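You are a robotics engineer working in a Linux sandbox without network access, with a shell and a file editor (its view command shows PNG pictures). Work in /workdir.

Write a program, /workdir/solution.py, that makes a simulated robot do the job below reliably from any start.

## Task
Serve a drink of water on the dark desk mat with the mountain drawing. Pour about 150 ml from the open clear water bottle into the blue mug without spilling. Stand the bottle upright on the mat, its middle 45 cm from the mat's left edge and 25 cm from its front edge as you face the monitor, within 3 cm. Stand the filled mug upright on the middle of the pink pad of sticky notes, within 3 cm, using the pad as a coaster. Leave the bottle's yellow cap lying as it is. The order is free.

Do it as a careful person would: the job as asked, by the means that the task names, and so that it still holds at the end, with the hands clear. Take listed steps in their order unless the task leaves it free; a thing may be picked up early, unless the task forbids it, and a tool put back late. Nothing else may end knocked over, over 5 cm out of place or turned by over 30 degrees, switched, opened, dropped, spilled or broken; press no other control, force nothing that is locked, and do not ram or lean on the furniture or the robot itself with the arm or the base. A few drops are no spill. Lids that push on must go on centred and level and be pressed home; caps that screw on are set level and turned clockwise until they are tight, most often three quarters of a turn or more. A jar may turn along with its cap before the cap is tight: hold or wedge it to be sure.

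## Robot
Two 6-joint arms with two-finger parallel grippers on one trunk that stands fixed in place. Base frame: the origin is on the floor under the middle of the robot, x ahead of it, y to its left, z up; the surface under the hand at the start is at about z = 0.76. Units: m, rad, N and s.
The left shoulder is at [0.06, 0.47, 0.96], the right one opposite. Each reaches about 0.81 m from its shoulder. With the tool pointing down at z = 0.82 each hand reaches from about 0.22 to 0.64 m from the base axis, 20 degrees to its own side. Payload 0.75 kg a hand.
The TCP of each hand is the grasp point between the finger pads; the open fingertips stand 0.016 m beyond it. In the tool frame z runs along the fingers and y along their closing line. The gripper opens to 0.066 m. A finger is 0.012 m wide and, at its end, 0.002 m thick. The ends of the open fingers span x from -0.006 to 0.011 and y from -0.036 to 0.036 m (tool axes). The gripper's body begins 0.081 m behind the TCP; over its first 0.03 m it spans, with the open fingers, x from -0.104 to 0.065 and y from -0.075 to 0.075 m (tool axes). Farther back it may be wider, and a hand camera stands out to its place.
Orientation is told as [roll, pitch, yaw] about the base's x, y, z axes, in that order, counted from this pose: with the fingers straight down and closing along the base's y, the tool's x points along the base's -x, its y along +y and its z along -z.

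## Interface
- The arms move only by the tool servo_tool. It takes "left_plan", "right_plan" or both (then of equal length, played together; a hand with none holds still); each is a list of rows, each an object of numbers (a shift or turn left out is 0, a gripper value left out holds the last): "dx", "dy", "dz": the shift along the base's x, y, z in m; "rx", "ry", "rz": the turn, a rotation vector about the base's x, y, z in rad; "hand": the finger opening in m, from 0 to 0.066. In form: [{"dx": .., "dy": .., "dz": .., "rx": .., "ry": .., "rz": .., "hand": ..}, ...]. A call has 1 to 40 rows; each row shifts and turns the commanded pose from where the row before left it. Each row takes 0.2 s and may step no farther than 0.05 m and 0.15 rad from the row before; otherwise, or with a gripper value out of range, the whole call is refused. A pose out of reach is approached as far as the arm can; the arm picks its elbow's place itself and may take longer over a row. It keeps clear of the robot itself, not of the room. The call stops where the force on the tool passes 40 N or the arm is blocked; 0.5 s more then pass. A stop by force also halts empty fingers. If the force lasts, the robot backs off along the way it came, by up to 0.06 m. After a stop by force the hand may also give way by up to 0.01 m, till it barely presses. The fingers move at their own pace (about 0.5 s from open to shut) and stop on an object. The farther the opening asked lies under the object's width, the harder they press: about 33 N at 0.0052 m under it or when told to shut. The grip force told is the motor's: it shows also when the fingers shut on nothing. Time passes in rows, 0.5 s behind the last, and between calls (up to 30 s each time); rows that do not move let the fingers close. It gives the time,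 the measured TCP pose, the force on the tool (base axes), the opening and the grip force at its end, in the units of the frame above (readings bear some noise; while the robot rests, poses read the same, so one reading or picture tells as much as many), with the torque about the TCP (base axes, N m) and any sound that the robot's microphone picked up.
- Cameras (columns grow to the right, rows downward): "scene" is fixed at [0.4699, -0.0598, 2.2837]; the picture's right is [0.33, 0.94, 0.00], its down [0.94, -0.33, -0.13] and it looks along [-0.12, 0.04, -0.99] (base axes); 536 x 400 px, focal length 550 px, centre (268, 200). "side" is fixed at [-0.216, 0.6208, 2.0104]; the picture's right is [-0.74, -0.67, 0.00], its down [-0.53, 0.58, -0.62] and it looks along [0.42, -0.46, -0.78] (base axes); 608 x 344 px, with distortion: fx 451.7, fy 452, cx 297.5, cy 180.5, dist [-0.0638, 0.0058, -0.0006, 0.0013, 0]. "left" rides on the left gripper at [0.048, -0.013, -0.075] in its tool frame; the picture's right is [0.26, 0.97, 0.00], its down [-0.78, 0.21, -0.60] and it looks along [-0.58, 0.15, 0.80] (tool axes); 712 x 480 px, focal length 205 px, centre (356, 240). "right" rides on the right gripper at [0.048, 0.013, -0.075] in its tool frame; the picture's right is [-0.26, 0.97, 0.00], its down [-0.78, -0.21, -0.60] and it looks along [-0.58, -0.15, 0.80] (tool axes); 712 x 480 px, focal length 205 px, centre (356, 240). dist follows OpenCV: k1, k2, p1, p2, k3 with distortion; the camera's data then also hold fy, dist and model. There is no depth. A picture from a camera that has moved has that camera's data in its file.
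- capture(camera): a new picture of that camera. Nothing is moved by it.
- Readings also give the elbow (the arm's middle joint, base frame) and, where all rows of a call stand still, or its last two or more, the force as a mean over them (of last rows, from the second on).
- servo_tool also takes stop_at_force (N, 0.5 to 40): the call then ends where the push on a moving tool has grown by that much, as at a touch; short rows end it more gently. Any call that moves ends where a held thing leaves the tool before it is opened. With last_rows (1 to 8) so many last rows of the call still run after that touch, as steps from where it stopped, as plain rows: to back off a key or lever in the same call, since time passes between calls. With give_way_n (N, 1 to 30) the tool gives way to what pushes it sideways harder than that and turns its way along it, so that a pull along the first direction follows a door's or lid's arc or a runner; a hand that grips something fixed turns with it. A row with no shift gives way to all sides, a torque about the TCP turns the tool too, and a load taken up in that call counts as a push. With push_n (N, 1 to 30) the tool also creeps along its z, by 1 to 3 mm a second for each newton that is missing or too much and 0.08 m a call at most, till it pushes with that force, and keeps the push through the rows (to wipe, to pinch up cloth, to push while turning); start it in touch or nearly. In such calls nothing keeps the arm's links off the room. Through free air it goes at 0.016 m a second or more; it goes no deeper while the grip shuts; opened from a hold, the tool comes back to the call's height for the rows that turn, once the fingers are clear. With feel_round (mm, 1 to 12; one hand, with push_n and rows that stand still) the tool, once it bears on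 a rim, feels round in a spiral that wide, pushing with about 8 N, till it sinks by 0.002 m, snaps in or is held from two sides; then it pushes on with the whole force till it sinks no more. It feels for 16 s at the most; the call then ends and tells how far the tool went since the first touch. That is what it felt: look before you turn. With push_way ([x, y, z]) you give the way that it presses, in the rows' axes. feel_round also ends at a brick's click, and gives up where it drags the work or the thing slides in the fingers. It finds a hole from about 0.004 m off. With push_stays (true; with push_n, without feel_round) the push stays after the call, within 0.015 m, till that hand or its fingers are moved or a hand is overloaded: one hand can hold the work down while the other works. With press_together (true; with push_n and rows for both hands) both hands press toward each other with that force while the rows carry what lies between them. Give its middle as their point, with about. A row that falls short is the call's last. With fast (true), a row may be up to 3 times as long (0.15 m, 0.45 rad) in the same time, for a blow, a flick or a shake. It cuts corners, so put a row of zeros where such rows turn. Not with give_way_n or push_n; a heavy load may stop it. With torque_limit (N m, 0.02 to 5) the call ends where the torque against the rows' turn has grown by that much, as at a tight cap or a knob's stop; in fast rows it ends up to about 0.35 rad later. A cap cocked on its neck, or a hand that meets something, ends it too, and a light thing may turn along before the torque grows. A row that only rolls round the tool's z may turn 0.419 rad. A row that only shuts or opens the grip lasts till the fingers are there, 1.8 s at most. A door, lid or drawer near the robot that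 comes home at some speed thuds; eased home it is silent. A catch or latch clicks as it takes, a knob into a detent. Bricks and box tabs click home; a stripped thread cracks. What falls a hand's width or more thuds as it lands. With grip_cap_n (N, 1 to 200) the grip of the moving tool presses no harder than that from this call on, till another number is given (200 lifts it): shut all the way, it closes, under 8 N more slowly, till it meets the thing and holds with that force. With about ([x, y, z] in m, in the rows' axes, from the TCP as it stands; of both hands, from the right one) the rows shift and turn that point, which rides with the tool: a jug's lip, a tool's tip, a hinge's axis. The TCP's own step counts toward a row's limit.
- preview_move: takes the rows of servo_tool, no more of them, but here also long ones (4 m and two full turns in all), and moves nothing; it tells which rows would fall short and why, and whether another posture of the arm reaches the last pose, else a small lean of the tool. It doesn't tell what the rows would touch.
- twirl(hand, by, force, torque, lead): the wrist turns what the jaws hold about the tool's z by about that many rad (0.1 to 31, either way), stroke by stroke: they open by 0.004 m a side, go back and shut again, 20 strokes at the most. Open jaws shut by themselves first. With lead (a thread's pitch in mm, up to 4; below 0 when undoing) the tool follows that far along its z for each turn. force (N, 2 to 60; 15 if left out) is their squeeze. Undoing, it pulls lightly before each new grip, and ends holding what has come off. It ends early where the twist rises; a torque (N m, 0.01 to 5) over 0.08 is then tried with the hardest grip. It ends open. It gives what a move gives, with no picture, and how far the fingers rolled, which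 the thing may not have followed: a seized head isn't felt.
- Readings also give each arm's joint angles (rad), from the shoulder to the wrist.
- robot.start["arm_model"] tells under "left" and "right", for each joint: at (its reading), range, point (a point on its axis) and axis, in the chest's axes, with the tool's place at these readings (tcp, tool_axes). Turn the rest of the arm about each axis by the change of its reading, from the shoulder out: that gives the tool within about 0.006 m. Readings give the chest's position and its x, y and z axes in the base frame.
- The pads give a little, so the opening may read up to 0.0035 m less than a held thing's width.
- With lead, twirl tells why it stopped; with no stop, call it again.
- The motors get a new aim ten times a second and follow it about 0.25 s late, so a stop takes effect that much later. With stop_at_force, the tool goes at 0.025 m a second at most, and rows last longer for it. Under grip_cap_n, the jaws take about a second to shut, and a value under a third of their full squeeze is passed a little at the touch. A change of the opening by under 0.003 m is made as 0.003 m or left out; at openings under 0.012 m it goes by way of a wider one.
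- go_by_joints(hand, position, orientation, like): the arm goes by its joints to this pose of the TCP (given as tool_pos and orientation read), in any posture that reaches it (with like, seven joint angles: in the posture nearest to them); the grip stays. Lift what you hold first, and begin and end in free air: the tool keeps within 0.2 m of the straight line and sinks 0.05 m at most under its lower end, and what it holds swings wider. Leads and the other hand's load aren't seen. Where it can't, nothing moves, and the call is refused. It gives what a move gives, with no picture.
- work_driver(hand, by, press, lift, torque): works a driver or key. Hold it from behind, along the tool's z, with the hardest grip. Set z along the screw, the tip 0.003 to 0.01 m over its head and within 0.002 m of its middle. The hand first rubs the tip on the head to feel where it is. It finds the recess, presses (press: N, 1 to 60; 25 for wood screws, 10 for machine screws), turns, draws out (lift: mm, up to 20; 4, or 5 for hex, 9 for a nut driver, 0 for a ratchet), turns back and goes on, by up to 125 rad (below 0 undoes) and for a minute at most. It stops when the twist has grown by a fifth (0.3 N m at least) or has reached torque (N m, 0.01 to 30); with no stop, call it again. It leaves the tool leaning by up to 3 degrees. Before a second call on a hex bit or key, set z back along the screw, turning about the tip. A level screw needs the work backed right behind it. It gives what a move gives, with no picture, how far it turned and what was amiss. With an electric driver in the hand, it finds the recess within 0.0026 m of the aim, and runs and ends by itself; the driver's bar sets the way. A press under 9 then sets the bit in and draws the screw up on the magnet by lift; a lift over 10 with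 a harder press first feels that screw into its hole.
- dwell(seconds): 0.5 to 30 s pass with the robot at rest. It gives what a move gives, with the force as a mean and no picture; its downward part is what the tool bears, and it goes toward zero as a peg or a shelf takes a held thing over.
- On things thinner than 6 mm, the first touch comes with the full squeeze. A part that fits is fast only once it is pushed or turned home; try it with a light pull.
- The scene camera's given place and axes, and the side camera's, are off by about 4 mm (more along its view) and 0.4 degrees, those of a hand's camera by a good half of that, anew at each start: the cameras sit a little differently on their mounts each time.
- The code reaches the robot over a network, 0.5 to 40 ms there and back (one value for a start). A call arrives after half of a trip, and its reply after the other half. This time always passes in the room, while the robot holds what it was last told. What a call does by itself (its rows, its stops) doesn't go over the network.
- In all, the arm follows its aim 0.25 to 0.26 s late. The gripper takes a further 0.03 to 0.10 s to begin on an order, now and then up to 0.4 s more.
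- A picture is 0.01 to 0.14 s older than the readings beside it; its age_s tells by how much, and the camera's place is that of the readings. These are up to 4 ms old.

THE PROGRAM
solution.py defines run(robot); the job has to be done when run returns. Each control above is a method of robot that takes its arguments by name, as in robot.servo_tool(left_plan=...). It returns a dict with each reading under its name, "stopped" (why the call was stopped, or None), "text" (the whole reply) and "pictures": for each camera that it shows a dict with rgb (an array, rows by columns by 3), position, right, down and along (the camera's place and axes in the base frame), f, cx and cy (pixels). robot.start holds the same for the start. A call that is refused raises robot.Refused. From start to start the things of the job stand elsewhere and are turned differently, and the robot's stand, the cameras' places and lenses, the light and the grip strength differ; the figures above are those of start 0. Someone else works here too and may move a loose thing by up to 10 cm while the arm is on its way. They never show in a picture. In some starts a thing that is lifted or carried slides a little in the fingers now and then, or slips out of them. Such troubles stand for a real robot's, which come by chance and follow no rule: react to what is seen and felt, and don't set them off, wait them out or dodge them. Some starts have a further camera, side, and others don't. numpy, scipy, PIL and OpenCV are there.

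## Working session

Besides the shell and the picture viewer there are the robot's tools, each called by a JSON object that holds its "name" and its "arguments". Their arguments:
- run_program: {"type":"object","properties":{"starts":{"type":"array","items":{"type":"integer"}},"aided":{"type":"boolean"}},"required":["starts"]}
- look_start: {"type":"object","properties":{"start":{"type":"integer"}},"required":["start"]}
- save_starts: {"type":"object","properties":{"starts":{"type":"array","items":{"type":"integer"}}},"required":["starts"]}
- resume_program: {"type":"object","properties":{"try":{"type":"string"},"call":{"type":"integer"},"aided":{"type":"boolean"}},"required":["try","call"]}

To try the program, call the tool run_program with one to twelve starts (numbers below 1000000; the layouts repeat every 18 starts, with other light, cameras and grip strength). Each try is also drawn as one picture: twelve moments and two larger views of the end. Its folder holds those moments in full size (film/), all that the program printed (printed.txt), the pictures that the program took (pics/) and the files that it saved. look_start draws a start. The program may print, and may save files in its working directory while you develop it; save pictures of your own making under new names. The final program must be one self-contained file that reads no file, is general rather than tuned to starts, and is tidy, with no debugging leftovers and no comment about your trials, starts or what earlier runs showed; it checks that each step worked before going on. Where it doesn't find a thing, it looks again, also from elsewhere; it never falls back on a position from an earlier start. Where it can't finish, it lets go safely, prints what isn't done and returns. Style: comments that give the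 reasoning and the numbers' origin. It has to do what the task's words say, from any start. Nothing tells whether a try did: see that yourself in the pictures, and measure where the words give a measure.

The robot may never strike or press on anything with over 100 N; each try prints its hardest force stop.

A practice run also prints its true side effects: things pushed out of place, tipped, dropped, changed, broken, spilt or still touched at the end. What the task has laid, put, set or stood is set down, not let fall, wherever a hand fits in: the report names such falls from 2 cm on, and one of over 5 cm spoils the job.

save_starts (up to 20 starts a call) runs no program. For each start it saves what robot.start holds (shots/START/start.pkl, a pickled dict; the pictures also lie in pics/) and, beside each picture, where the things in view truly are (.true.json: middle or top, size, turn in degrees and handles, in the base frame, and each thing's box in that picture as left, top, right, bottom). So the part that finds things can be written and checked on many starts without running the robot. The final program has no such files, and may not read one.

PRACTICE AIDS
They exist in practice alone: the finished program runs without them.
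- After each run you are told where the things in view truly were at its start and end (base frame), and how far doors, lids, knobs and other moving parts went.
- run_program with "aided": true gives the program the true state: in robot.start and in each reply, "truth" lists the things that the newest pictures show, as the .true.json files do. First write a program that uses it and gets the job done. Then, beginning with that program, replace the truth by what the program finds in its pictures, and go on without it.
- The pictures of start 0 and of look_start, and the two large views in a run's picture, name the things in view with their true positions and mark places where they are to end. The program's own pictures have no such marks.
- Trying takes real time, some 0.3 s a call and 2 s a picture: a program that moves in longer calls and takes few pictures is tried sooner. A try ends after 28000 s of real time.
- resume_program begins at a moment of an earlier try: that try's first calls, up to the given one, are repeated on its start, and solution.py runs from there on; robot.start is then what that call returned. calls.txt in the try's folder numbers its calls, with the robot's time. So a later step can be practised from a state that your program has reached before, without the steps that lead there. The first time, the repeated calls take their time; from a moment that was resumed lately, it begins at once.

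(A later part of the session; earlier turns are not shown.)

View /workdir/v/scenes0.png

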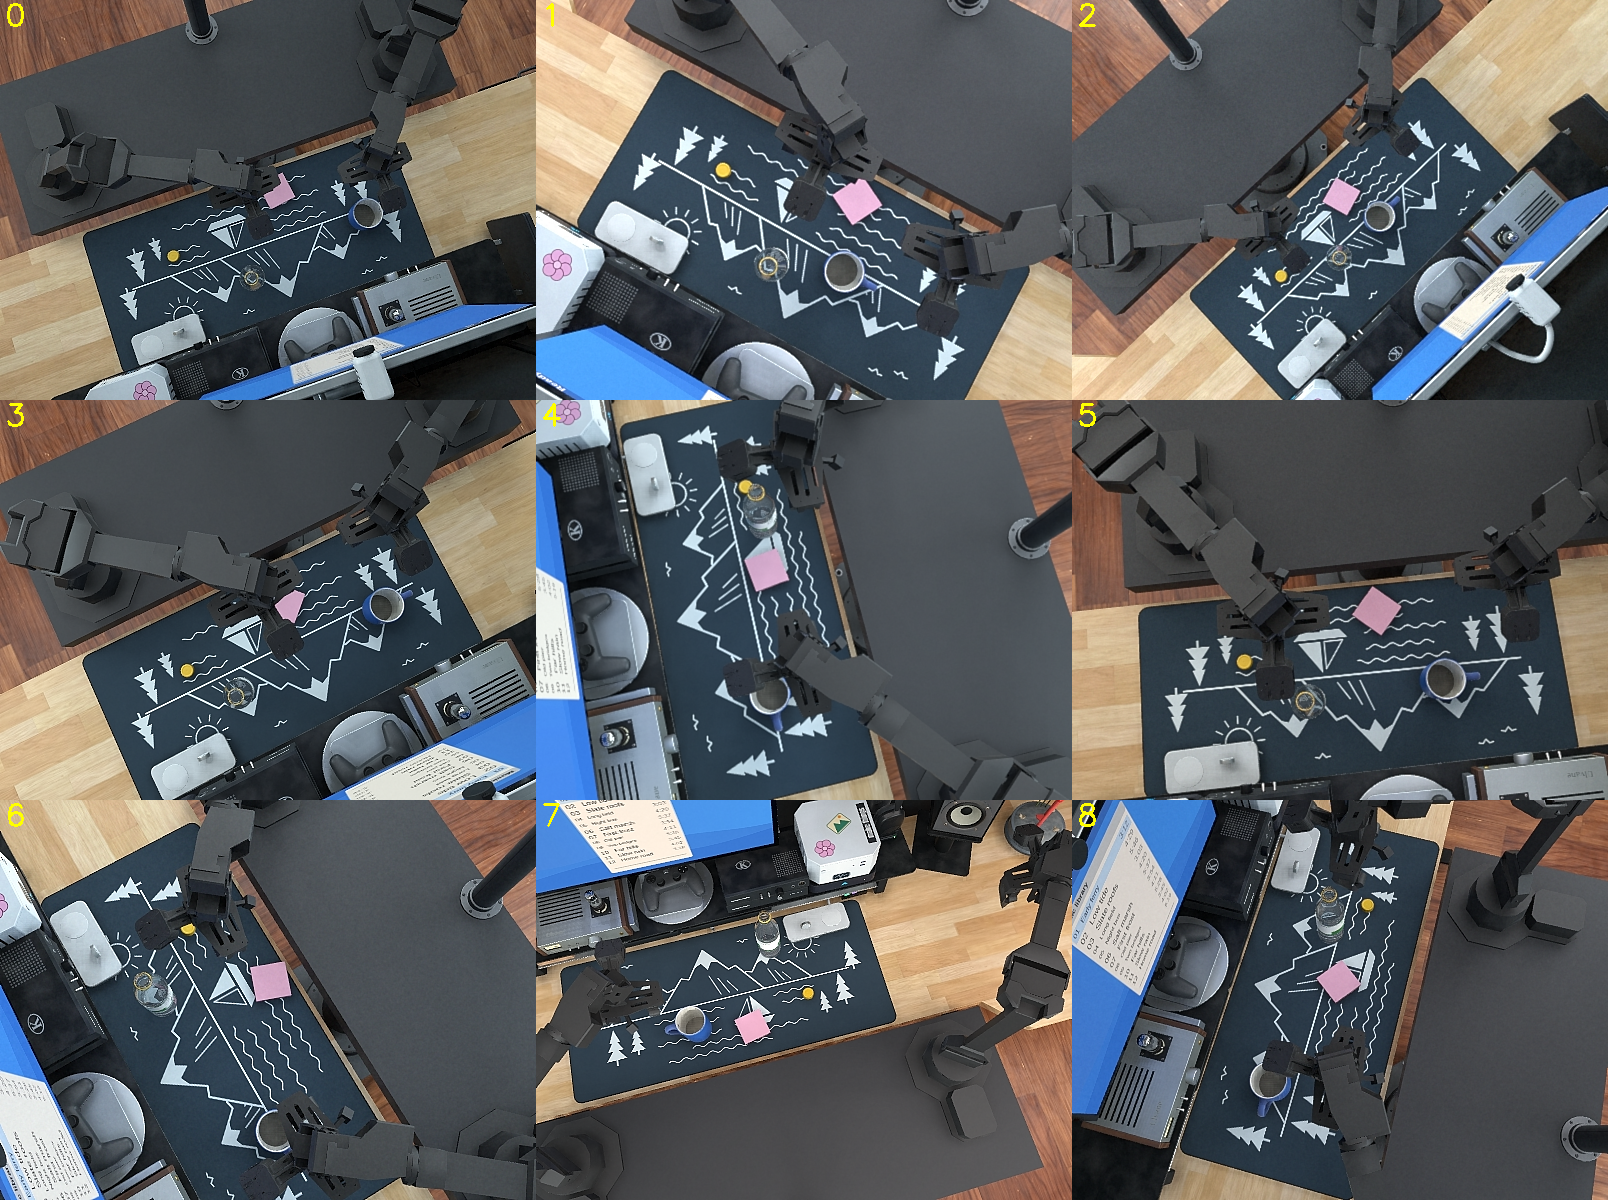

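View /workdir/v/scenes1.png

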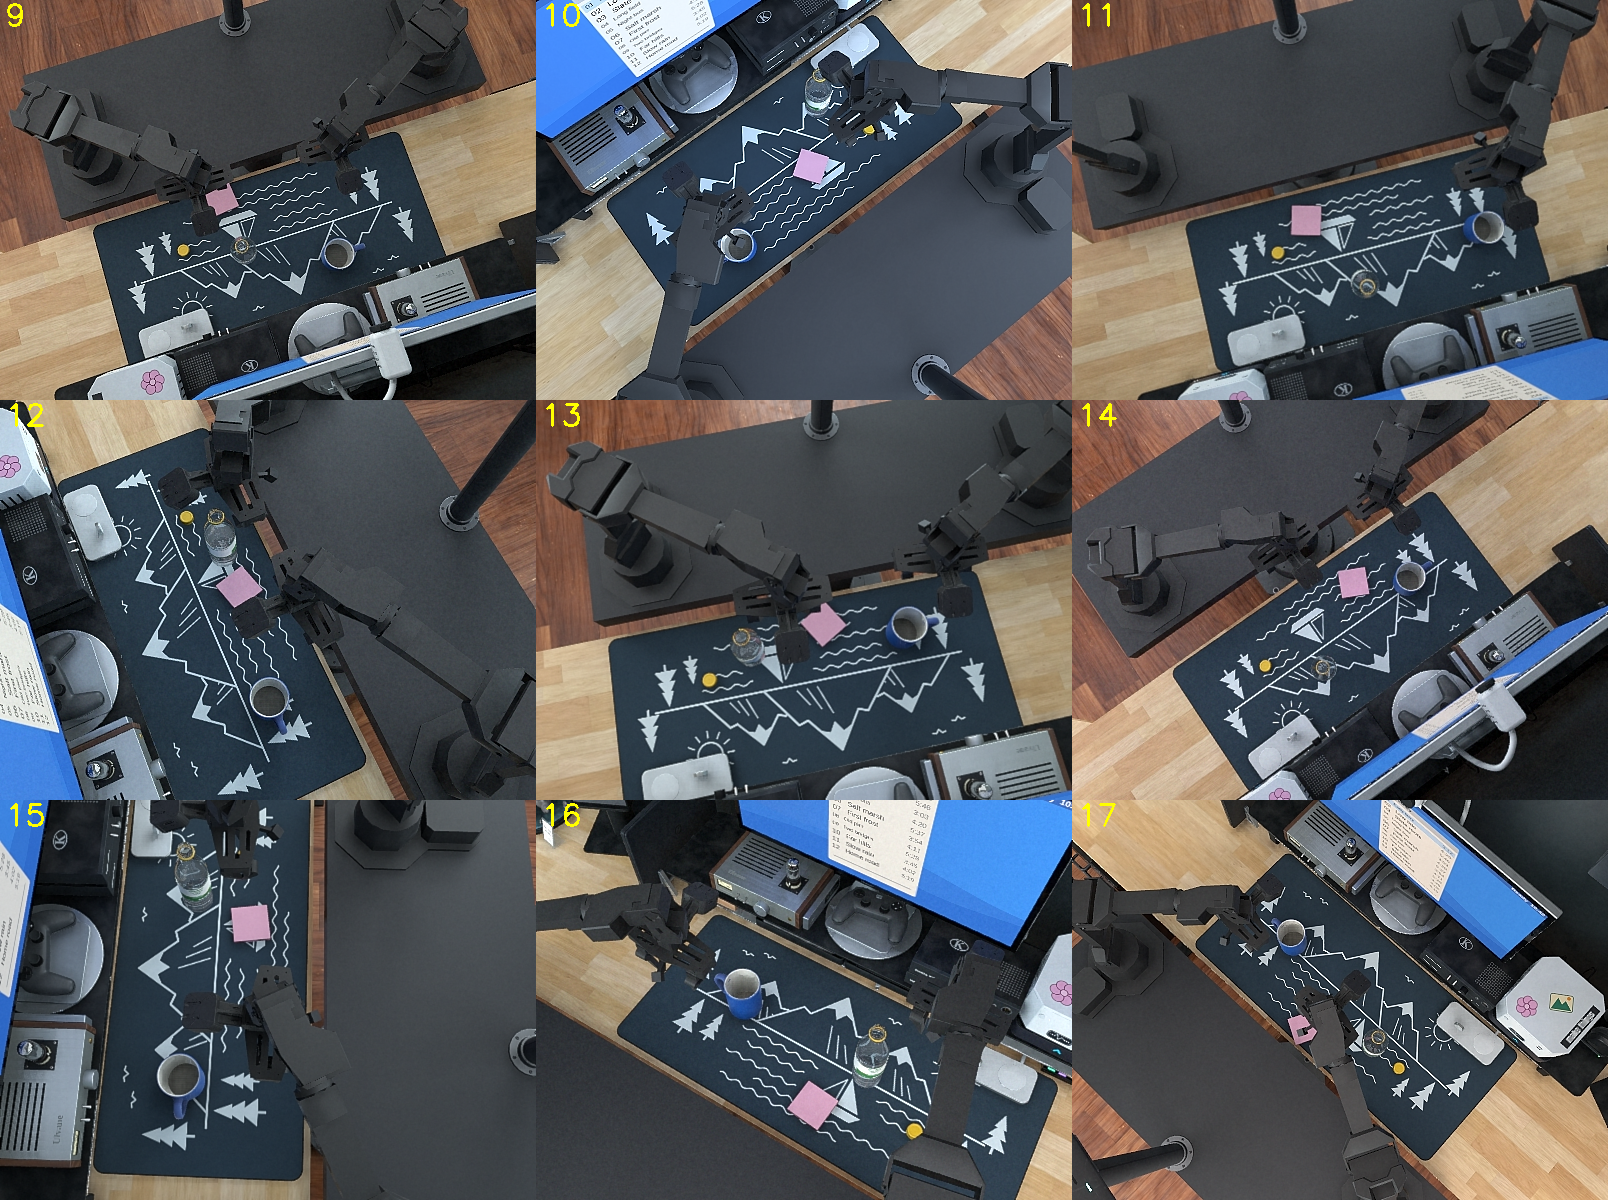

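```bash
cd /workdir; python3 -c "
import pickle, numpy as np, cv2, json
def crops(name,out,cams=('side','right','left')):
  ims=[]
  for st in range(18):
    s=pickle.load(open(f'shots/{st}/start.pkl','rb'))
    for c in cams:
        for t in json.load(open(f'shots/{st}/pics/000_{c}.true.json'))['things']:
            if t['name']==name and 'box' in t:
                l,tp,r,b=t['box']; im=s['pictures'][c]['rgb'][:,:,::-1]
                cx,cy=(l+r)//2,(tp+b)//2; h=int(max(r-l,b-tp)*0.65)
                im=cv2.getRectSubPix(np.ascontiguousarray(im),(2*h,2*h),(cx,cy))
                im=cv2.resize(im,(260,260),interpolation=cv2.INTER_CUBIC)
                cv2.putText(im,f'{st}{c}',(5,15),0,.5,(0,255,255),1)
                ims.append(im)
  ims=ims[:24]
  while len(ims)%6: ims.append(np.zeros_like(ims[0]))
  cv2.imwrite(out,np.vstack([np.hstack(ims[i:i+6]) for i in range(0,len(ims),6)]))
crops('water bottle','v/b.png'); crops('mug','v/m.png')
"
```

```text
(no output)
```

View /workdir/v/b.png

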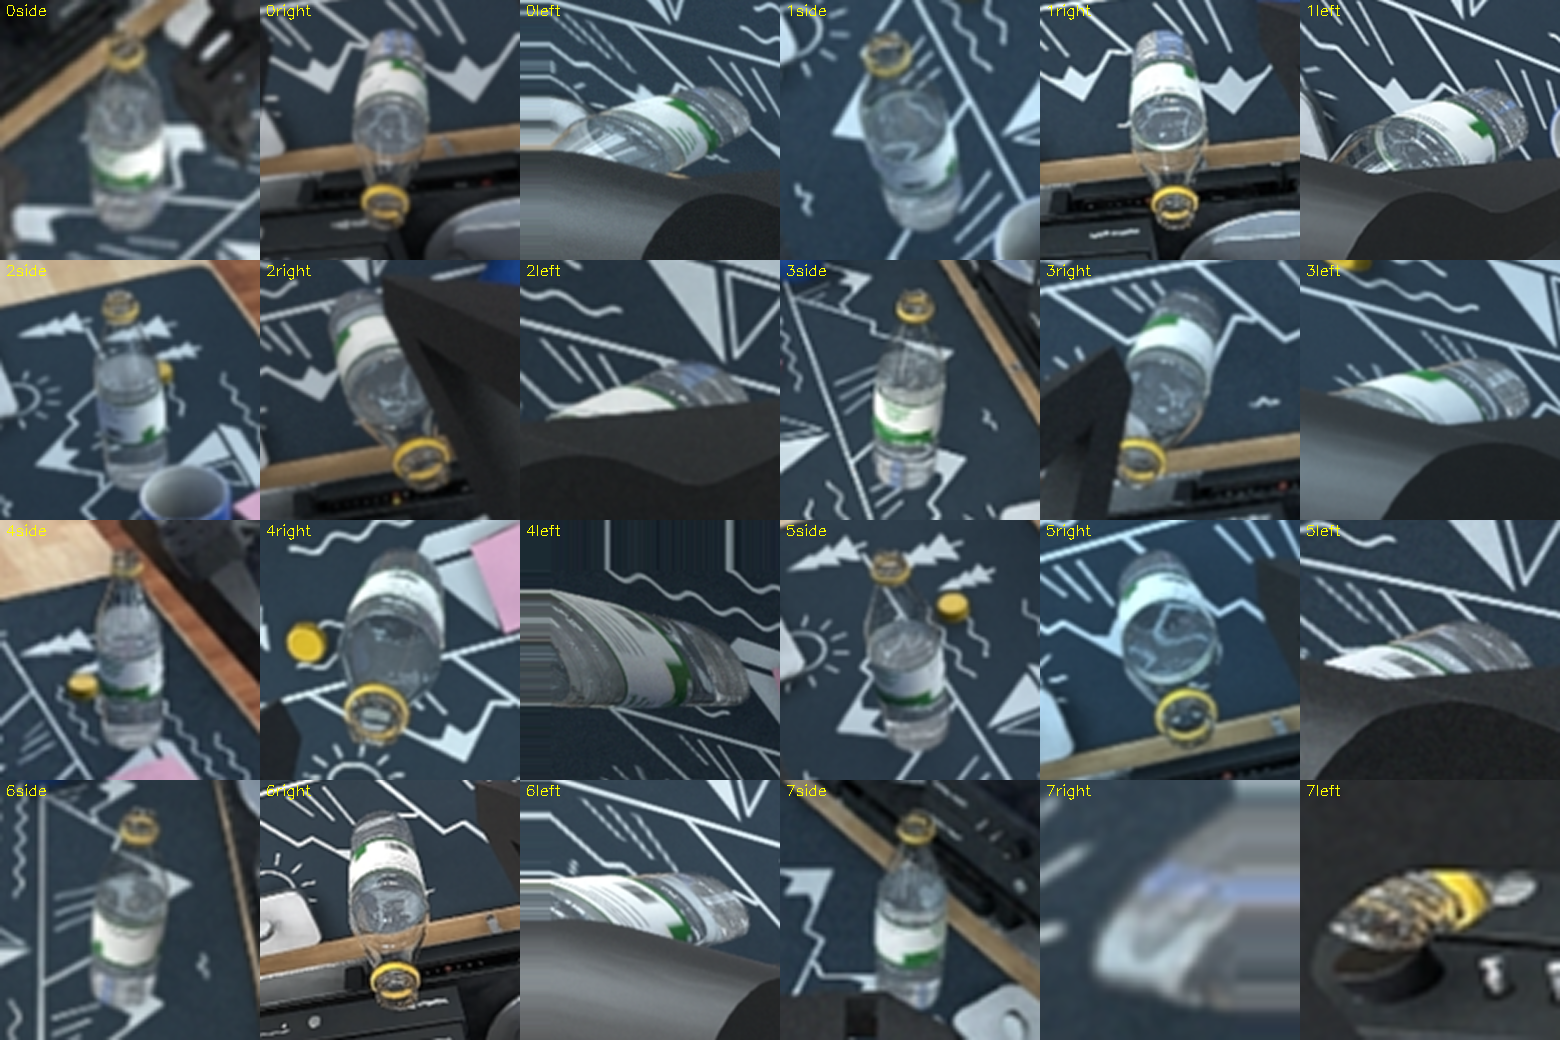

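View /workdir/v/m.png

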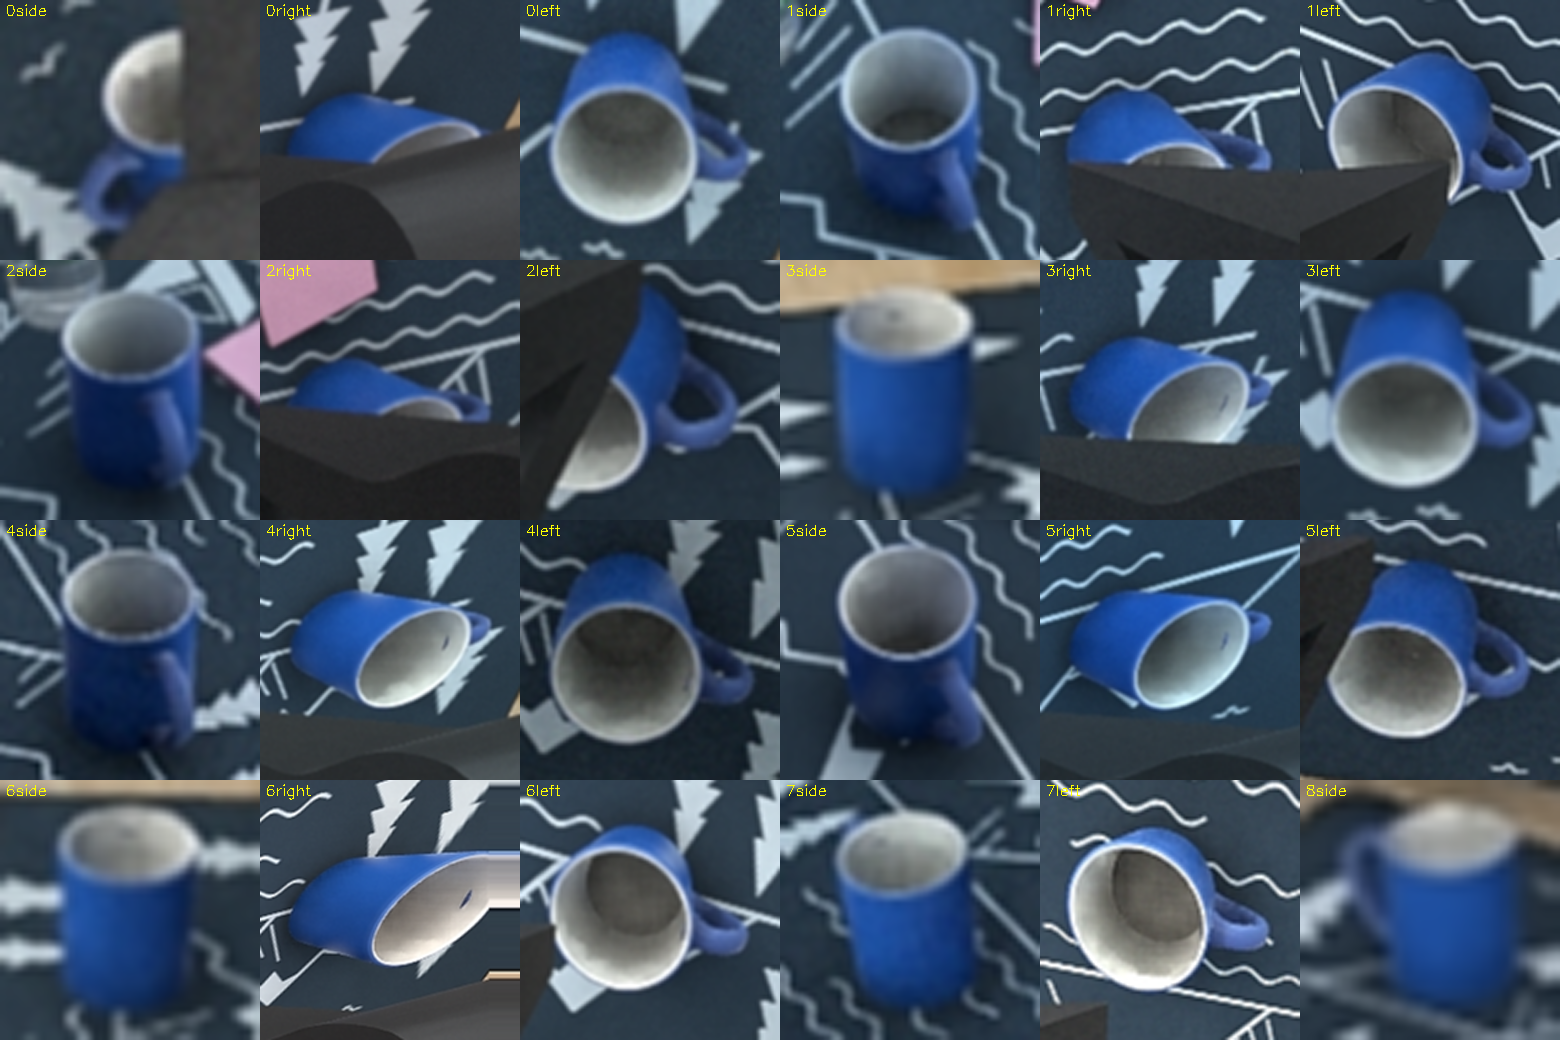

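```bash
cd /workdir; cat > solution.py <<'E'
import numpy as np, pickle
from scipy.spatial.transform import Rotation as Rot
R0=np.diag([-1.,1,-1])
def pose(r,h): return np.array(r[h+'_tool_pos']), Rot.from_euler('xyz',r[h+'_orientation']).as_matrix()@R0
def rows(p0,Ra,p1,Rb,step=0.03,turn=0.1,**kw):
    w=Rot.from_matrix(Rb@Ra.T).as_rotvec(); d=p1-p0
    n=int(max(1,np.ceil(np.linalg.norm(d)/step),np.ceil(np.linalg.norm(w)/turn)))
    return [dict(dx=d[0]/n,dy=d[1]/n,dz=d[2]/n,rx=w[0]/n,ry=w[1]/n,rz=w[2]/n,**kw) for _ in range(n)]
def toolR(az,down):
    return Rot.from_euler('ZY',[az,-(np.pi/2-down)]).as_matrix()@R0
def run(robot):
    print([m for m in dir(robot) if not m.startswith('_')])
    r=robot.start
    print(r['truth'][:2])
    log=[]
    def go(h,p,R,**kw):
        nonlocal r
        p0,Ra=pose(r,h)
        r=robot.servo_tool(**{h+'_plan':rows(p0,Ra,np.array(p),R,**kw)})
        q,Rq=pose(r,h)
        print('go',h,np.round(p,4),'got',np.round(q-p,4),np.round(np.degrees(Rot.from_matrix(Rq@R.T).as_rotvec()),2),r['stopped'],list(r['pictures']),r['t'],r[h+'_joint angles'],r[h+'_contact_force'])
    go('left',[0.3,0.42,1.06],toolR(0,np.pi/2))
    print(r['text']); print(r.keys())
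    go('right',[0.3,-0.42,1.06],toolR(0,np.pi/2))
    for i in range(3):
        r=robot.servo_tool(right_plan=[{}]); print('zero',r['right_tool_pos'],r['right_orientation'],r['t'])
    for i in range(6):
        r=robot.servo_tool(right_plan=[{'dz':0.002}]); print('up2',r['right_tool_pos'],r['right_orientation'],r['t'])
    for i in range(6):
        r=robot.servo_tool(right_plan=[{'dy':0.002}]); print('dy2',r['right_tool_pos'],r['right_orientation'],r['t'])
    c=robot.capture(camera='scene'); print(c['text']); print(c.keys()); log.append(c)
    b=[t for t in robot.start['truth'] if t['name']=='water bottle'][0]['centre']
    az=np.radians(55)
    for down in (20,):
        R=toolR(az,np.radians(down))
        for back,dz in ((0.16,0.1),(0.12,0.02),(0.07,0.0)):
            p=np.array([b[0],b[1],0.855+dz])-back*R[:,2]
            go('right',p,R)
            for cam in ('right','scene','side'):
                c=robot.capture(camera=cam); log.append(c)
    print(robot.preview_move(right_plan=[{'dy':0.8}])['text'])
    print(robot.dwell(seconds=1)['text'])
    pickle.dump(log,open('log.pkl','wb'))
E
```

```text
(no output)
```

{"name": "run_program", "arguments": {"starts": [0], "aided": true}}

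```text
start 0: the program ran to its end; ended at 24 s after 32 calls; force stops 0; side effects: none; picture: runs/002_start0/film.png
truly, at the start (base frame, m): water bottle middle [0.477, -0.094, 0.87], turned -170.0 degrees; mug middle [0.422, 0.262, 0.811], turned 90.0 degrees; desk mat top [0.37, -0.04, 0.763], turned -90.0 degrees; sticky notes middle [0.276, 0.046, 0.768], turned -82.0 degrees; amplifier volume knob middle [0.591, 0.232, 0.902], turned to 0.0 degrees (shut 0.0, open 270.0); desk mat middle [0.411, -0.054, 0.762], turned -90.0 degrees; amplifier valve middle [0.67, 0.196, 0.966], turned -90.0 degrees; valve amplifier middle [0.677, 0.258, 0.906], turned -90.0 degrees; lid middle [0.35, -0.28, 0.77], turned -90.0 degrees; remote control middle [0.628, 0.144, 0.826], turned -90.0 degrees; headphone level knob middle [0.584, -0.266, 0.942], turned to 0.0 degrees (shut 0.0, open 270.0); portable drive middle [0.682, 0.129, 0.895], turned -90.0 degrees; wooden lid middle [0.64, 0.375, 0.837], turned -90.0 degrees; organiser tray middle [0.646, 0.144, 0.825], turned -90.0 degrees; wooden card box middle [0.64, 0.375, 0.824], turned -90.0 degrees; remote control middle [0.628, -0.104, 0.826], turned -90.0 degrees
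truly, at the end (base frame, m): water bottle middle [0.477, -0.094, 0.87], turned -170.0 degrees; mug middle [0.422, 0.262, 0.811], turned 90.0 degrees; desk mat top [0.37, -0.04, 0.763], turned -90.0 degrees; sticky notes middle [0.276, 0.046, 0.768], turned -82.0 degrees; desk mat middle [0.411, -0.054, 0.762], turned -90.0 degrees; headphone amplifier power switch middle [0.585, -0.217, 0.94], turned to -0.0 degrees (shut 0.0, open 34.0); input button middle [0.592, -0.266, 0.898], slid to -0.0 (shut 0.0, open 0.002); headphone level knob middle [0.584, -0.266, 0.942], turned to 0.0 degrees (shut 0.0, open 270.0); remote control middle [0.628, -0.104, 0.826], turned -90.0 degrees; lid middle [0.35, -0.28, 0.77], turned -90.0 degrees; organiser tray middle [0.646, -0.096, 0.825], turned -90.0 degrees; watch puck middle [0.545, -0.326, 0.793], turned to 0.0 degrees (shut 0.0, open 88.0); usb plug middle [0.631, -0.058, 0.763], turned -76.0 degrees; audio converter middle [0.671, -0.233, 0.897], turned -90.0 degrees; headphone amplifier middle [0.67, -0.236, 0.94], turned -90.0 degrees; wireless charger middle [0.569, -0.362, 0.77], turned -89.0 degrees
truly, parts that move: amplifier volume knob turns from 0 (shut) to 270 (open) degrees: 0 at the start, 0 to 0 on the way, 0 at the end; headphone level knob turns from 0 (shut) to 270 (open) degrees: 0 at the start, 0 to 0 on the way, 0 at the end; monitor screen turns from 0 (shut) to 14 (open) degrees: -0 at the start, -0 to -0 on the way, -0 at the end; watch puck turns from 0 (shut) to 88 (open) degrees: 0 at the start, 0 to 0 on the way, 0 at the end; headphone amplifier power switch turns from 0 (shut) to 34 (open) degrees: -0 at the start, -0 to -0 on the way, -0 at the end; headphone gain switch turns from 0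 (shut) to 34 (open) degrees: -0 at the start, -0 to -0 on the way, -0 at the end; input button slides from 0 (shut) to 2 (open) mm: -0 at the start, -0 to -0 on the way, -0 at the end; monitor power button slides from 0 (shut) to 2 (open) mm: -0 at the start, -0 to -0 on the way, -0 at the end
.3  -0.42  1.06] got [ 0.0024 -0.001   0.0062] [0.69 0.17 0.17] None [] 5.1 [0.19, -0.368, 0.0, 1.923, 0.012, 1.588, 0.185] [12.4, 2.7, 4.4]
zero [0.302, -0.422, 1.0663] [0.012, 0.004, 0.0] 5.8
zero [0.3018, -0.422, 1.0662] [0.012, 0.004, 0.0] 6.6
zero [0.3017, -0.4221, 1.0661] [0.012, 0.004, 0.0] 7.3
up2 [0.3013, -0.4223, 1.0661] [0.012, 0.007, 0.0] 8.1
up2 [0.3001, -0.4224, 1.066] [0.01, 0.014, 0.0] 8.8
up2 [0.2992, -0.4225, 1.0673] [0.011, 0.017, 0.0] 9.5
up2 [0.2995, -0.4224, 1.0703] [0.01, 0.014, 0.002] 10.2
up2 [0.2997, -0.4225, 1.0726] [0.01, 0.012, 0.002] 11.0
up2 [0.2998, -0.4225, 1.0741] [0.012, 0.011, 0.002] 11.7
dy2 [0.2998, -0.4203, 1.0749] [0.012, 0.011, 0.002] 12.4
dy2 [0.2993, -0.4183, 1.0753] [0.012, 0.009, 0.0] 13.2
dy2 [0.2991, -0.4166, 1.0753] [0.012, 0.009, 0.0] 13.9
dy2 [0.2989, -0.4151, 1.0756] [0.012, 0.009, 0.0] 14.7
dy2 [0.2984, -0.4134, 1.0757] [0.012, 0.007, 0.002] 15.4
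dy2 [0.2981, -0.4113, 1.0758] [0.012, 0.007, 0.0] 16.1
taken
dict_keys(['stopped', 'text', 'taken', 'truth', 'pictures'])
go right [ 0.3908 -0.2172  1.0097] got [0.0015 0.0005 0.0087] [ 0.57 -0.92  0.77] None [] 19.9 [0.407, -0.171, 0.0, 2.395, 1.991, 0.586, -2.274] [1.2, 2.8, 6.7]
go right [ 0.4123 -0.1864  0.916 ] got [-0.0009 -0.0043 -0.0072] [-0.19  1.08 -0.25] None [] 21.5 [0.476, 0.223, 0.0, 2.393, 2.461, 0.763, -2.784] [-8.4, -5.9, 7.0]
go right [ 0.4393 -0.1479  0.8789] got [-0.0041 -0.0018  0.0001] [-0.06  0.09 -0.  ] None [] 22.6 [0.557, 0.407, 0.0, 2.243, 2.59, 0.778, -2.875] [-8.4, -6.3, 6.3]
right hand would fall short: row 1 (row 1: joint 4, 6 at its end (1 is at the shoulder); short by 0.583 m and 0.035 rad; no clear posture reaches the last pose from here)
t: 24.2
left_tool_pos: [0.3004, 0.4192, 1.0596]
left_orientation: [-0.007, 0.007, 0.003]
left_contact_force: [4.2, -1.0, 0.8]
left_mean force: [5.03, -1.54, 0.43]
left_ft_torque: [0.0, 0.01, 0.01]
left_gripper_width: 0.066
left_finger_force: 0.0
left_joint angles: [0.202, -0.372, 0.0, 1.948, 0.009, 1.571, 0.204]
left_elbow: [0.0081, 0.4809, 1.2609]
right_tool_pos: [0.4365, -0.1488, 0.8793]
right_orientation: [0.0, -1.222, 0.958]
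right_contact_force: [-8.5, -6.3, 7.5]
right_mean force: [-8.91, -6.81, 7.04]
right_ft_torque: [-0.26, 0.12, -0.06]
right_gripper_width: 0.066
right_finger_force: 0.1
right_joint angles: [0.559, 0.41, 0.0, 2.238, 2.592, 0.778, -2.875]
right_elbow: [0.2079, -0.378, 1.2111]
chest position: [0.0003, 0.0, 0.96]
chest axes: [[1.0, 0.0, 0.0], [0.0, 1.0, 0.0], [0.0, 0.0, 1.0]]
```

```bash
cd /workdir; ls -R runs/002_start0 | head -60; head -c 3500 runs/002_start0/printed.txt; head -c 600 runs/002_start0/calls.txt
```

```text
runs/002_start0:
calls.txt
film
film.png
log.pkl
pics
printed.txt
solution.py

runs/002_start0/film:
00_0s.png
01_5s.png
02_5s.png
03_10s.png
04_15s.png
05_16s.png
06_16s.png
07_20s.png
08_22s.png
09_23s.png
10_23s.png
11_24s.png

runs/002_start0/pics:
000_left.json
000_left.png
000_right.json
000_right.png
000_scene.json
000_scene.png
000_side.json
000_side.png
021_scene.json
021_scene.png
023_right.json
023_right.png
024_scene.json
024_scene.png
025_side.json
025_side.png
027_right.json
027_right.png
028_scene.json
028_scene.png
029_side.json
029_side.png
031_right.json
031_right.png
032_scene.json
032_scene.png
033_side.json
033_side.png
['Refused', 'start']
[{'name': 'water bottle', 'centre': [0.477, -0.094, 0.87], 'size': [0.064, 0.064, 0.213], 'yaw': -170.0, 'tilt': 0, 'foot_top_z': [0.763, 0.976]}, {'name': 'mug', 'centre': [0.422, 0.262, 0.811], 'size': [0.116, 0.078, 0.095], 'yaw': 90.0, 'tilt': 0, 'foot_top_z': [0.763, 0.858], 'handles': [[0.422, 0.316, 0.819]]}]
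go left [0.3  0.42 1.06] got [ 0.0024 -0.0025  0.0005] [-0.4   0.29  0.  ] None [] 2.0 [0.208, -0.363, 0.0, 1.939, 0.009, 1.571, 0.206] [12.6, -3.3, 5.8]
t: 2.0
left_tool_pos: [0.3024, 0.4175, 1.0605]
left_orientation: [-0.007, 0.005, 0.0]
left_contact_force: [12.6, -3.3, 5.8]
left_ft_torque: [-0.11, -0.1, 0.01]
left_gripper_width: 0.066
left_finger_force: 0.0
left_joint angles: [0.208, -0.363, 0.0, 1.939, 0.009, 1.571, 0.206]
left_elbow: [0.0101, 0.481, 1.2621]
right_tool_pos: [0.2873, -0.0391, 1.0631]
right_orientation: [-0.012, 0.009, 0.001]
right_contact_force: [0.8, 3.6, 1.5]
right_ft_torque: [-0.2, 0.02, -0.02]
right_gripper_width: 0.066
right_finger_force: 0.1
right_joint angles: [1.086, 0.51, 0.0, 0.827, 0.002, 1.82, 1.082]
right_elbow: [0.1529, -0.295, 1.193]
left joints allow a turn about the tool's z of: [3.142, -2.793]
chest position: [0.0003, 0.0, 0.96]
chest axes: [[1.0, 0.0, 0.0], [0.0, 1.0, 0.0], [0.0, 0.0, 1.0]]
dict_keys(['stopped', 'text', 't', 'left_tool_pos', 'left_orientation', 'left_contact_force', 'left_ft_torque', 'left_gripper_width', 'left_finger_force', 'left_joint angles', 'left_elbow', 'right_tool_pos', 'right_orientation', 'right_contact_force', 'right_ft_torque', 'right_gripper_width', 'right_finger_force', 'right_joint angles', 'right_elbow', "left joints allow a turn about the tool's z of", 'chest position', 'chest axes', 'truth', 'pictures'])
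go right [ 0.3  -0.42  1.06] got [ 0.0024 -0.001   0.0062] [0.69 0.17 0.17] None [] 5.1 [0.19, -0.368, 0.0, 1.923, 0.012, 1.588, 0.185] [12.4, 2.7, 4.4]
zero [0.302, -0.422, 1.0663] [0.012, 0.004, 0.0] 5.8
zero [0.3018, -0.422, 1.0662] [0.012, 0.004, 0.0] 6.6
zero [0.3017, -0.4221, 1.0661] [0.012, 0.004, 0.0] 7.3
up2 [0.3013, -0.4223, 1.0661] [0.012, 0.007, 0.0] 8.1
up2 [0.3001, -0.4224, 1.066] [0.01, 0.014, 0.0] 8.8
up2 [0.2992, -0.4225, 1.0673] [0.011, 0.017, 0.0] 9.5
up2 [0.2995, -0.4224, 1.0703] [0.01, 0.014, 0.002] 10.2
up2 [0.2997, -0.4225, 1.0726] [0.01, 0.012, 0.002] 11.0
up2 [0.2998, -0.4225, 1.0741] [0.012, 0.011, 0.002] 11.7
dy2 [0.2998, -0.4203, 1.0749] [0.012, 0.011, 0.002] 12.4
dy2 [0.2993, -0.4183, 1.0753] [0.012, 0.009, 0.0] 13.2
dy2 [0.2991, -0.4166, 1.0753] [0.012, 0.009, 0.0] 13.9
dy2 [0.2989, -0.4151, 1.0756] [0.012, 0.009, 0.0] 14.7
dy2 [0.2984, -0.4134, 1.0757] [0.012, 0.007, 0.002] 15.4
dy2 [0.2981, -0.4113, 1.0758] [0.012, 0.007, 0.0] 16.1
taken
dict_keys(['stopped', 'text', 'taken', 'truth', 'pictures'])
go right [ 0.3908 -0.2172  1.0097] got [0.0015 0.0005 0.0087] [ 0.57 -0.92  0.77] None [] 19.9 [0.407, -0.171, 0.0, 2.395, 1.991, 0.586, -2.274] [1.2, 2.8, 6.7]
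go right [ 0.4123 -0.1864  0.916 ] got [-0.0009 -0.0043 -0.0072] [-0.19  1.08 -0.25] None [] 21.5 [0.476, 0.223, 0.0, 2.393, 2.461, 0.763, -2.784] [-8.4, -5.9, 7.0]
go right [ 0.4393 -0.1479  0.8789] got [-0.0041 -0.0018  0.0001] [-0.06  0.09 -0.  ] None [] 22.6 [0.557, 0.407, 0.0, 2.243, 2.59, 0.778, -2.875] [-8.4, -6.3, 6.3]
right hand would fall short: row 1 (row 1: joint 4, 6 at its end (1 is at the shoulder); short by 0.583 m and 0.035 rad; no clear posture reaches the last pose from here)
t: 24.2
left_tool_pos: [0.3004, 0.4192, 1.0596]
left_or1 2.0 s servo_tool
2 5.1 s servo_tool
3 5.8 s servo_tool
4 6.6 s servo_tool
5 7.3 s servo_tool
6 8.1 s servo_tool
7 8.8 s servo_tool
8 9.5 s servo_tool
9 10.2 s servo_tool
10 11.0 s servo_tool
11 11.7 s servo_tool
12 12.4 s servo_tool
13 13.2 s servo_tool
14 13.9 s servo_tool
15 14.7 s servo_tool
16 15.4 s servo_tool
17 16.1 s servo_tool
18 16.1 s capture
19 19.9 s servo_tool
20 19.9 s capture
21 20.0 s capture
22 20.0 s capture
23 21.5 s servo_tool
24 21.6 s capture
25 21.6 s capture
26 21.6 s capture
27 22.6 s servo_tool
28 22.6 s capture
29 22.6 s capture
30 22.6 s capture
31 22.7 s preview
```

View /workdir/runs/002_start0/film.png

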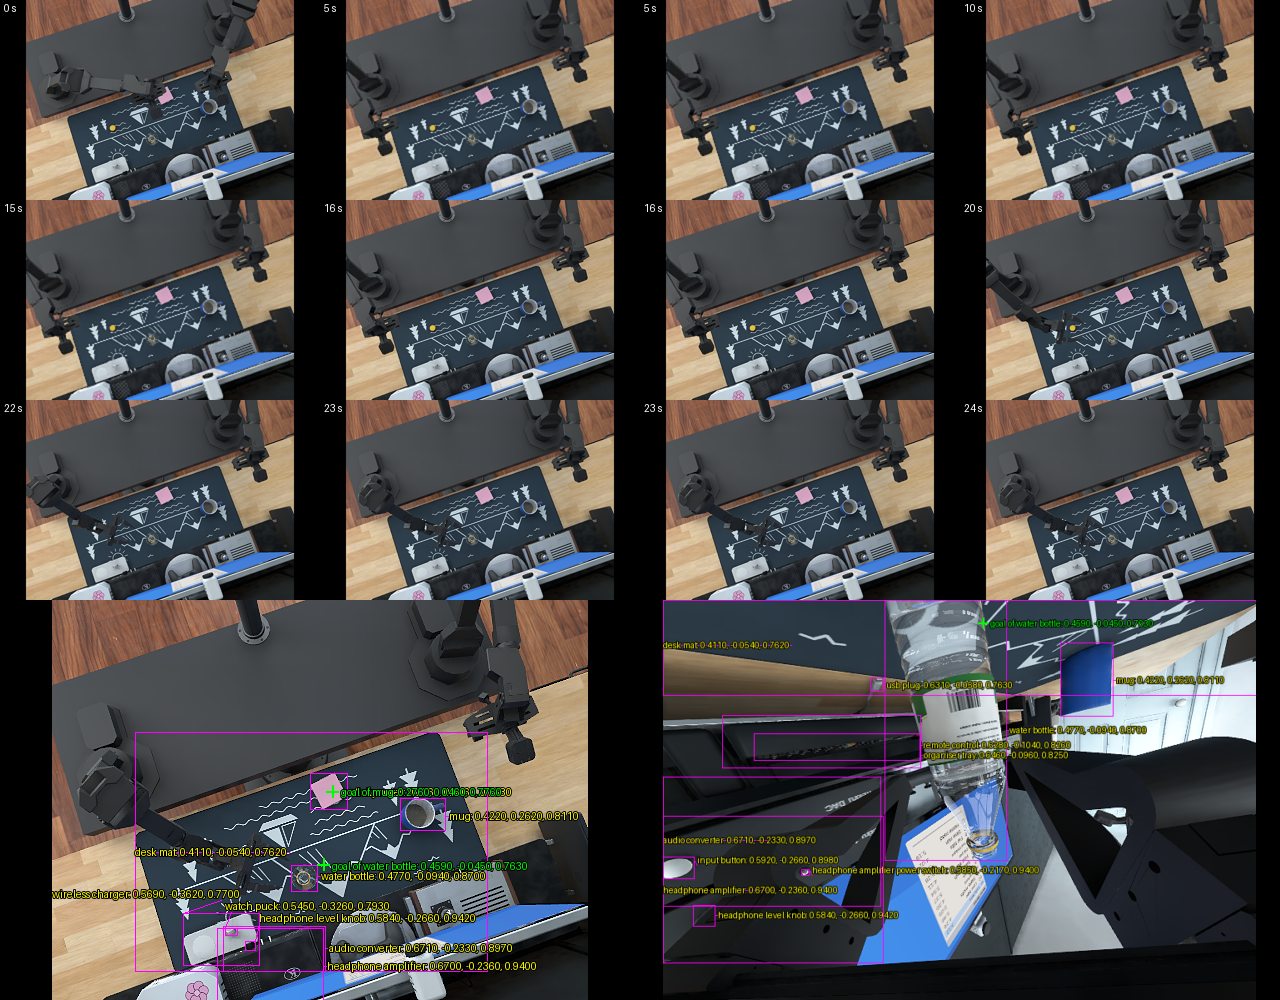

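```bash
cd /workdir; python3 -c "
import cv2,numpy as np
P='runs/002_start0/pics/'
a=[cv2.imread(P+n)[::-1,::-1] for n in ('023_right.png','027_right.png','031_right.png')]
s=cv2.imread(P+'033_side.png'); s=cv2.resize(s[40:280,180:536],(712,480),interpolation=cv2.INTER_CUBIC)
cv2.imwrite('v/a.png',np.vstack([np.hstack(a[:2]),np.hstack([a[2],s])]))
"
```

```text
(no output)
```

View /workdir/v/a.png

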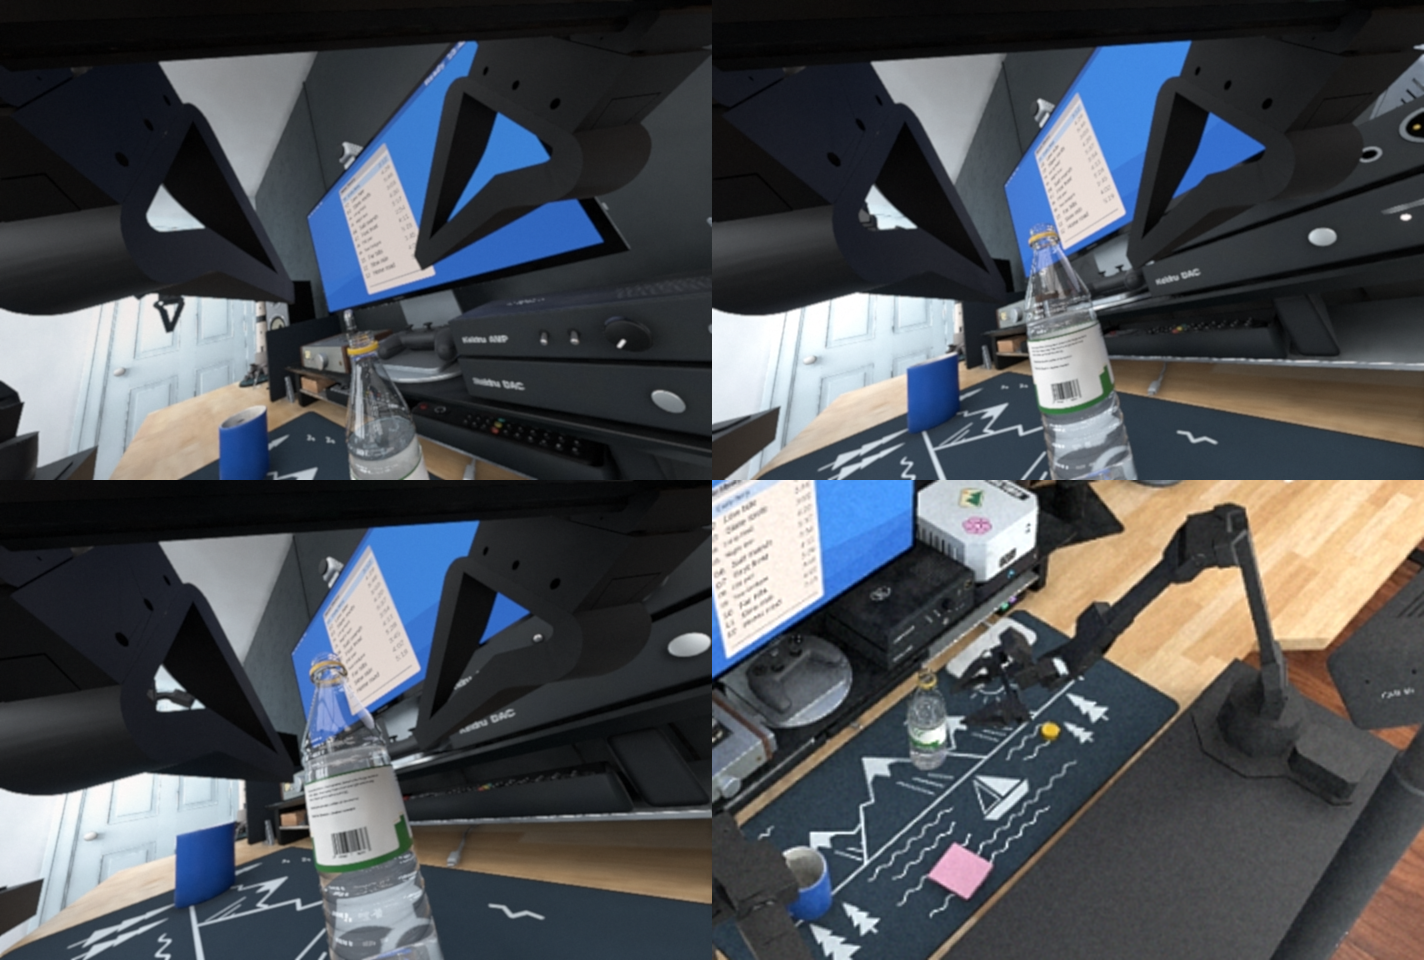

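```bash
cd /workdir; mkdir -p dev; cat > dev/common.py <<'E'
import pickle, json, glob, numpy as np, cv2
from scipy.spatial.transform import Rotation as Rot
def load(st): return pickle.load(open(f'/workdir/shots/{st}/start.pkl','rb'))
def truth(st):
    T={}
    for f in glob.glob(f'/workdir/shots/{st}/pics/*.true.json'):
        for t in json.load(open(f))['things']:
            if 'centre' in t: T[t['name']]=t
    return T
def pic(path):
    p=json.load(open(path.replace('.png','.json'))); p={k:(np.array(v) if isinstance(v,list) else v) for k,v in p.items()}
    p['rgb']=np.ascontiguousarray(cv2.imread(path)[:,:,::-1]); return p
def sheet(ims,cols,out,rgb=True):
    ims=list(ims)
    while len(ims)%cols: ims.append(np.zeros_like(ims[0]))
    im=np.vstack([np.hstack(ims[i:i+cols]) for i in range(0,len(ims),cols)])
    cv2.imwrite(out,im[:,:,::-1] if rgb and im.ndim==3 else im)
E
cat > dev/t1.py <<'E'
from common import *
class View:
    def __init__(s,p):
        s.rgb=p['rgb']; s.pos=np.array(p['position'],float)
        s.R=Rot.from_matrix(np.array([p['right'],p['down'],p['along']]).T).as_matrix()
        s.f=p['f']; s.c=np.array([p['cx'],p['cy']])-0.5
    def project(s,P):
        q=(np.asarray(P)-s.pos)@s.R
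        z=np.maximum(q[...,2:],1e-4)
        return q[...,:2]/z*s.f+s.c
if __name__=='__main__':
    ims=[]
    for st in range(18):
        s=load(st); v=View(s['pictures']['scene'])
        X,Y=np.meshgrid(np.arange(0.75,0.1,-0.0025),np.arange(0.65,-0.75,-0.0025),indexing='ij')
        uv=v.project(np.stack([X,Y,0*X+0.763],-1)).astype(np.float32)
        im=cv2.remap(v.rgb,uv,None,cv2.INTER_CUBIC)
        T=truth(st)
        if 'desk mat' in T:
            c=T['desk mat']['centre']
            f=lambda x,y:(int(round((0.65-y)/0.0025)),int(round((0.75-x)/0.0025)))
            cv2.rectangle(im,f(c[0]+.199,c[1]+.449),f(c[0]-.199,c[1]-.449),(255,0,0),1)
        ims.append(im)
    sheet(ims[:15],3,'/workdir/v/a.png')
E
cd dev; python3 t1.py
```

```text
(no output)
```

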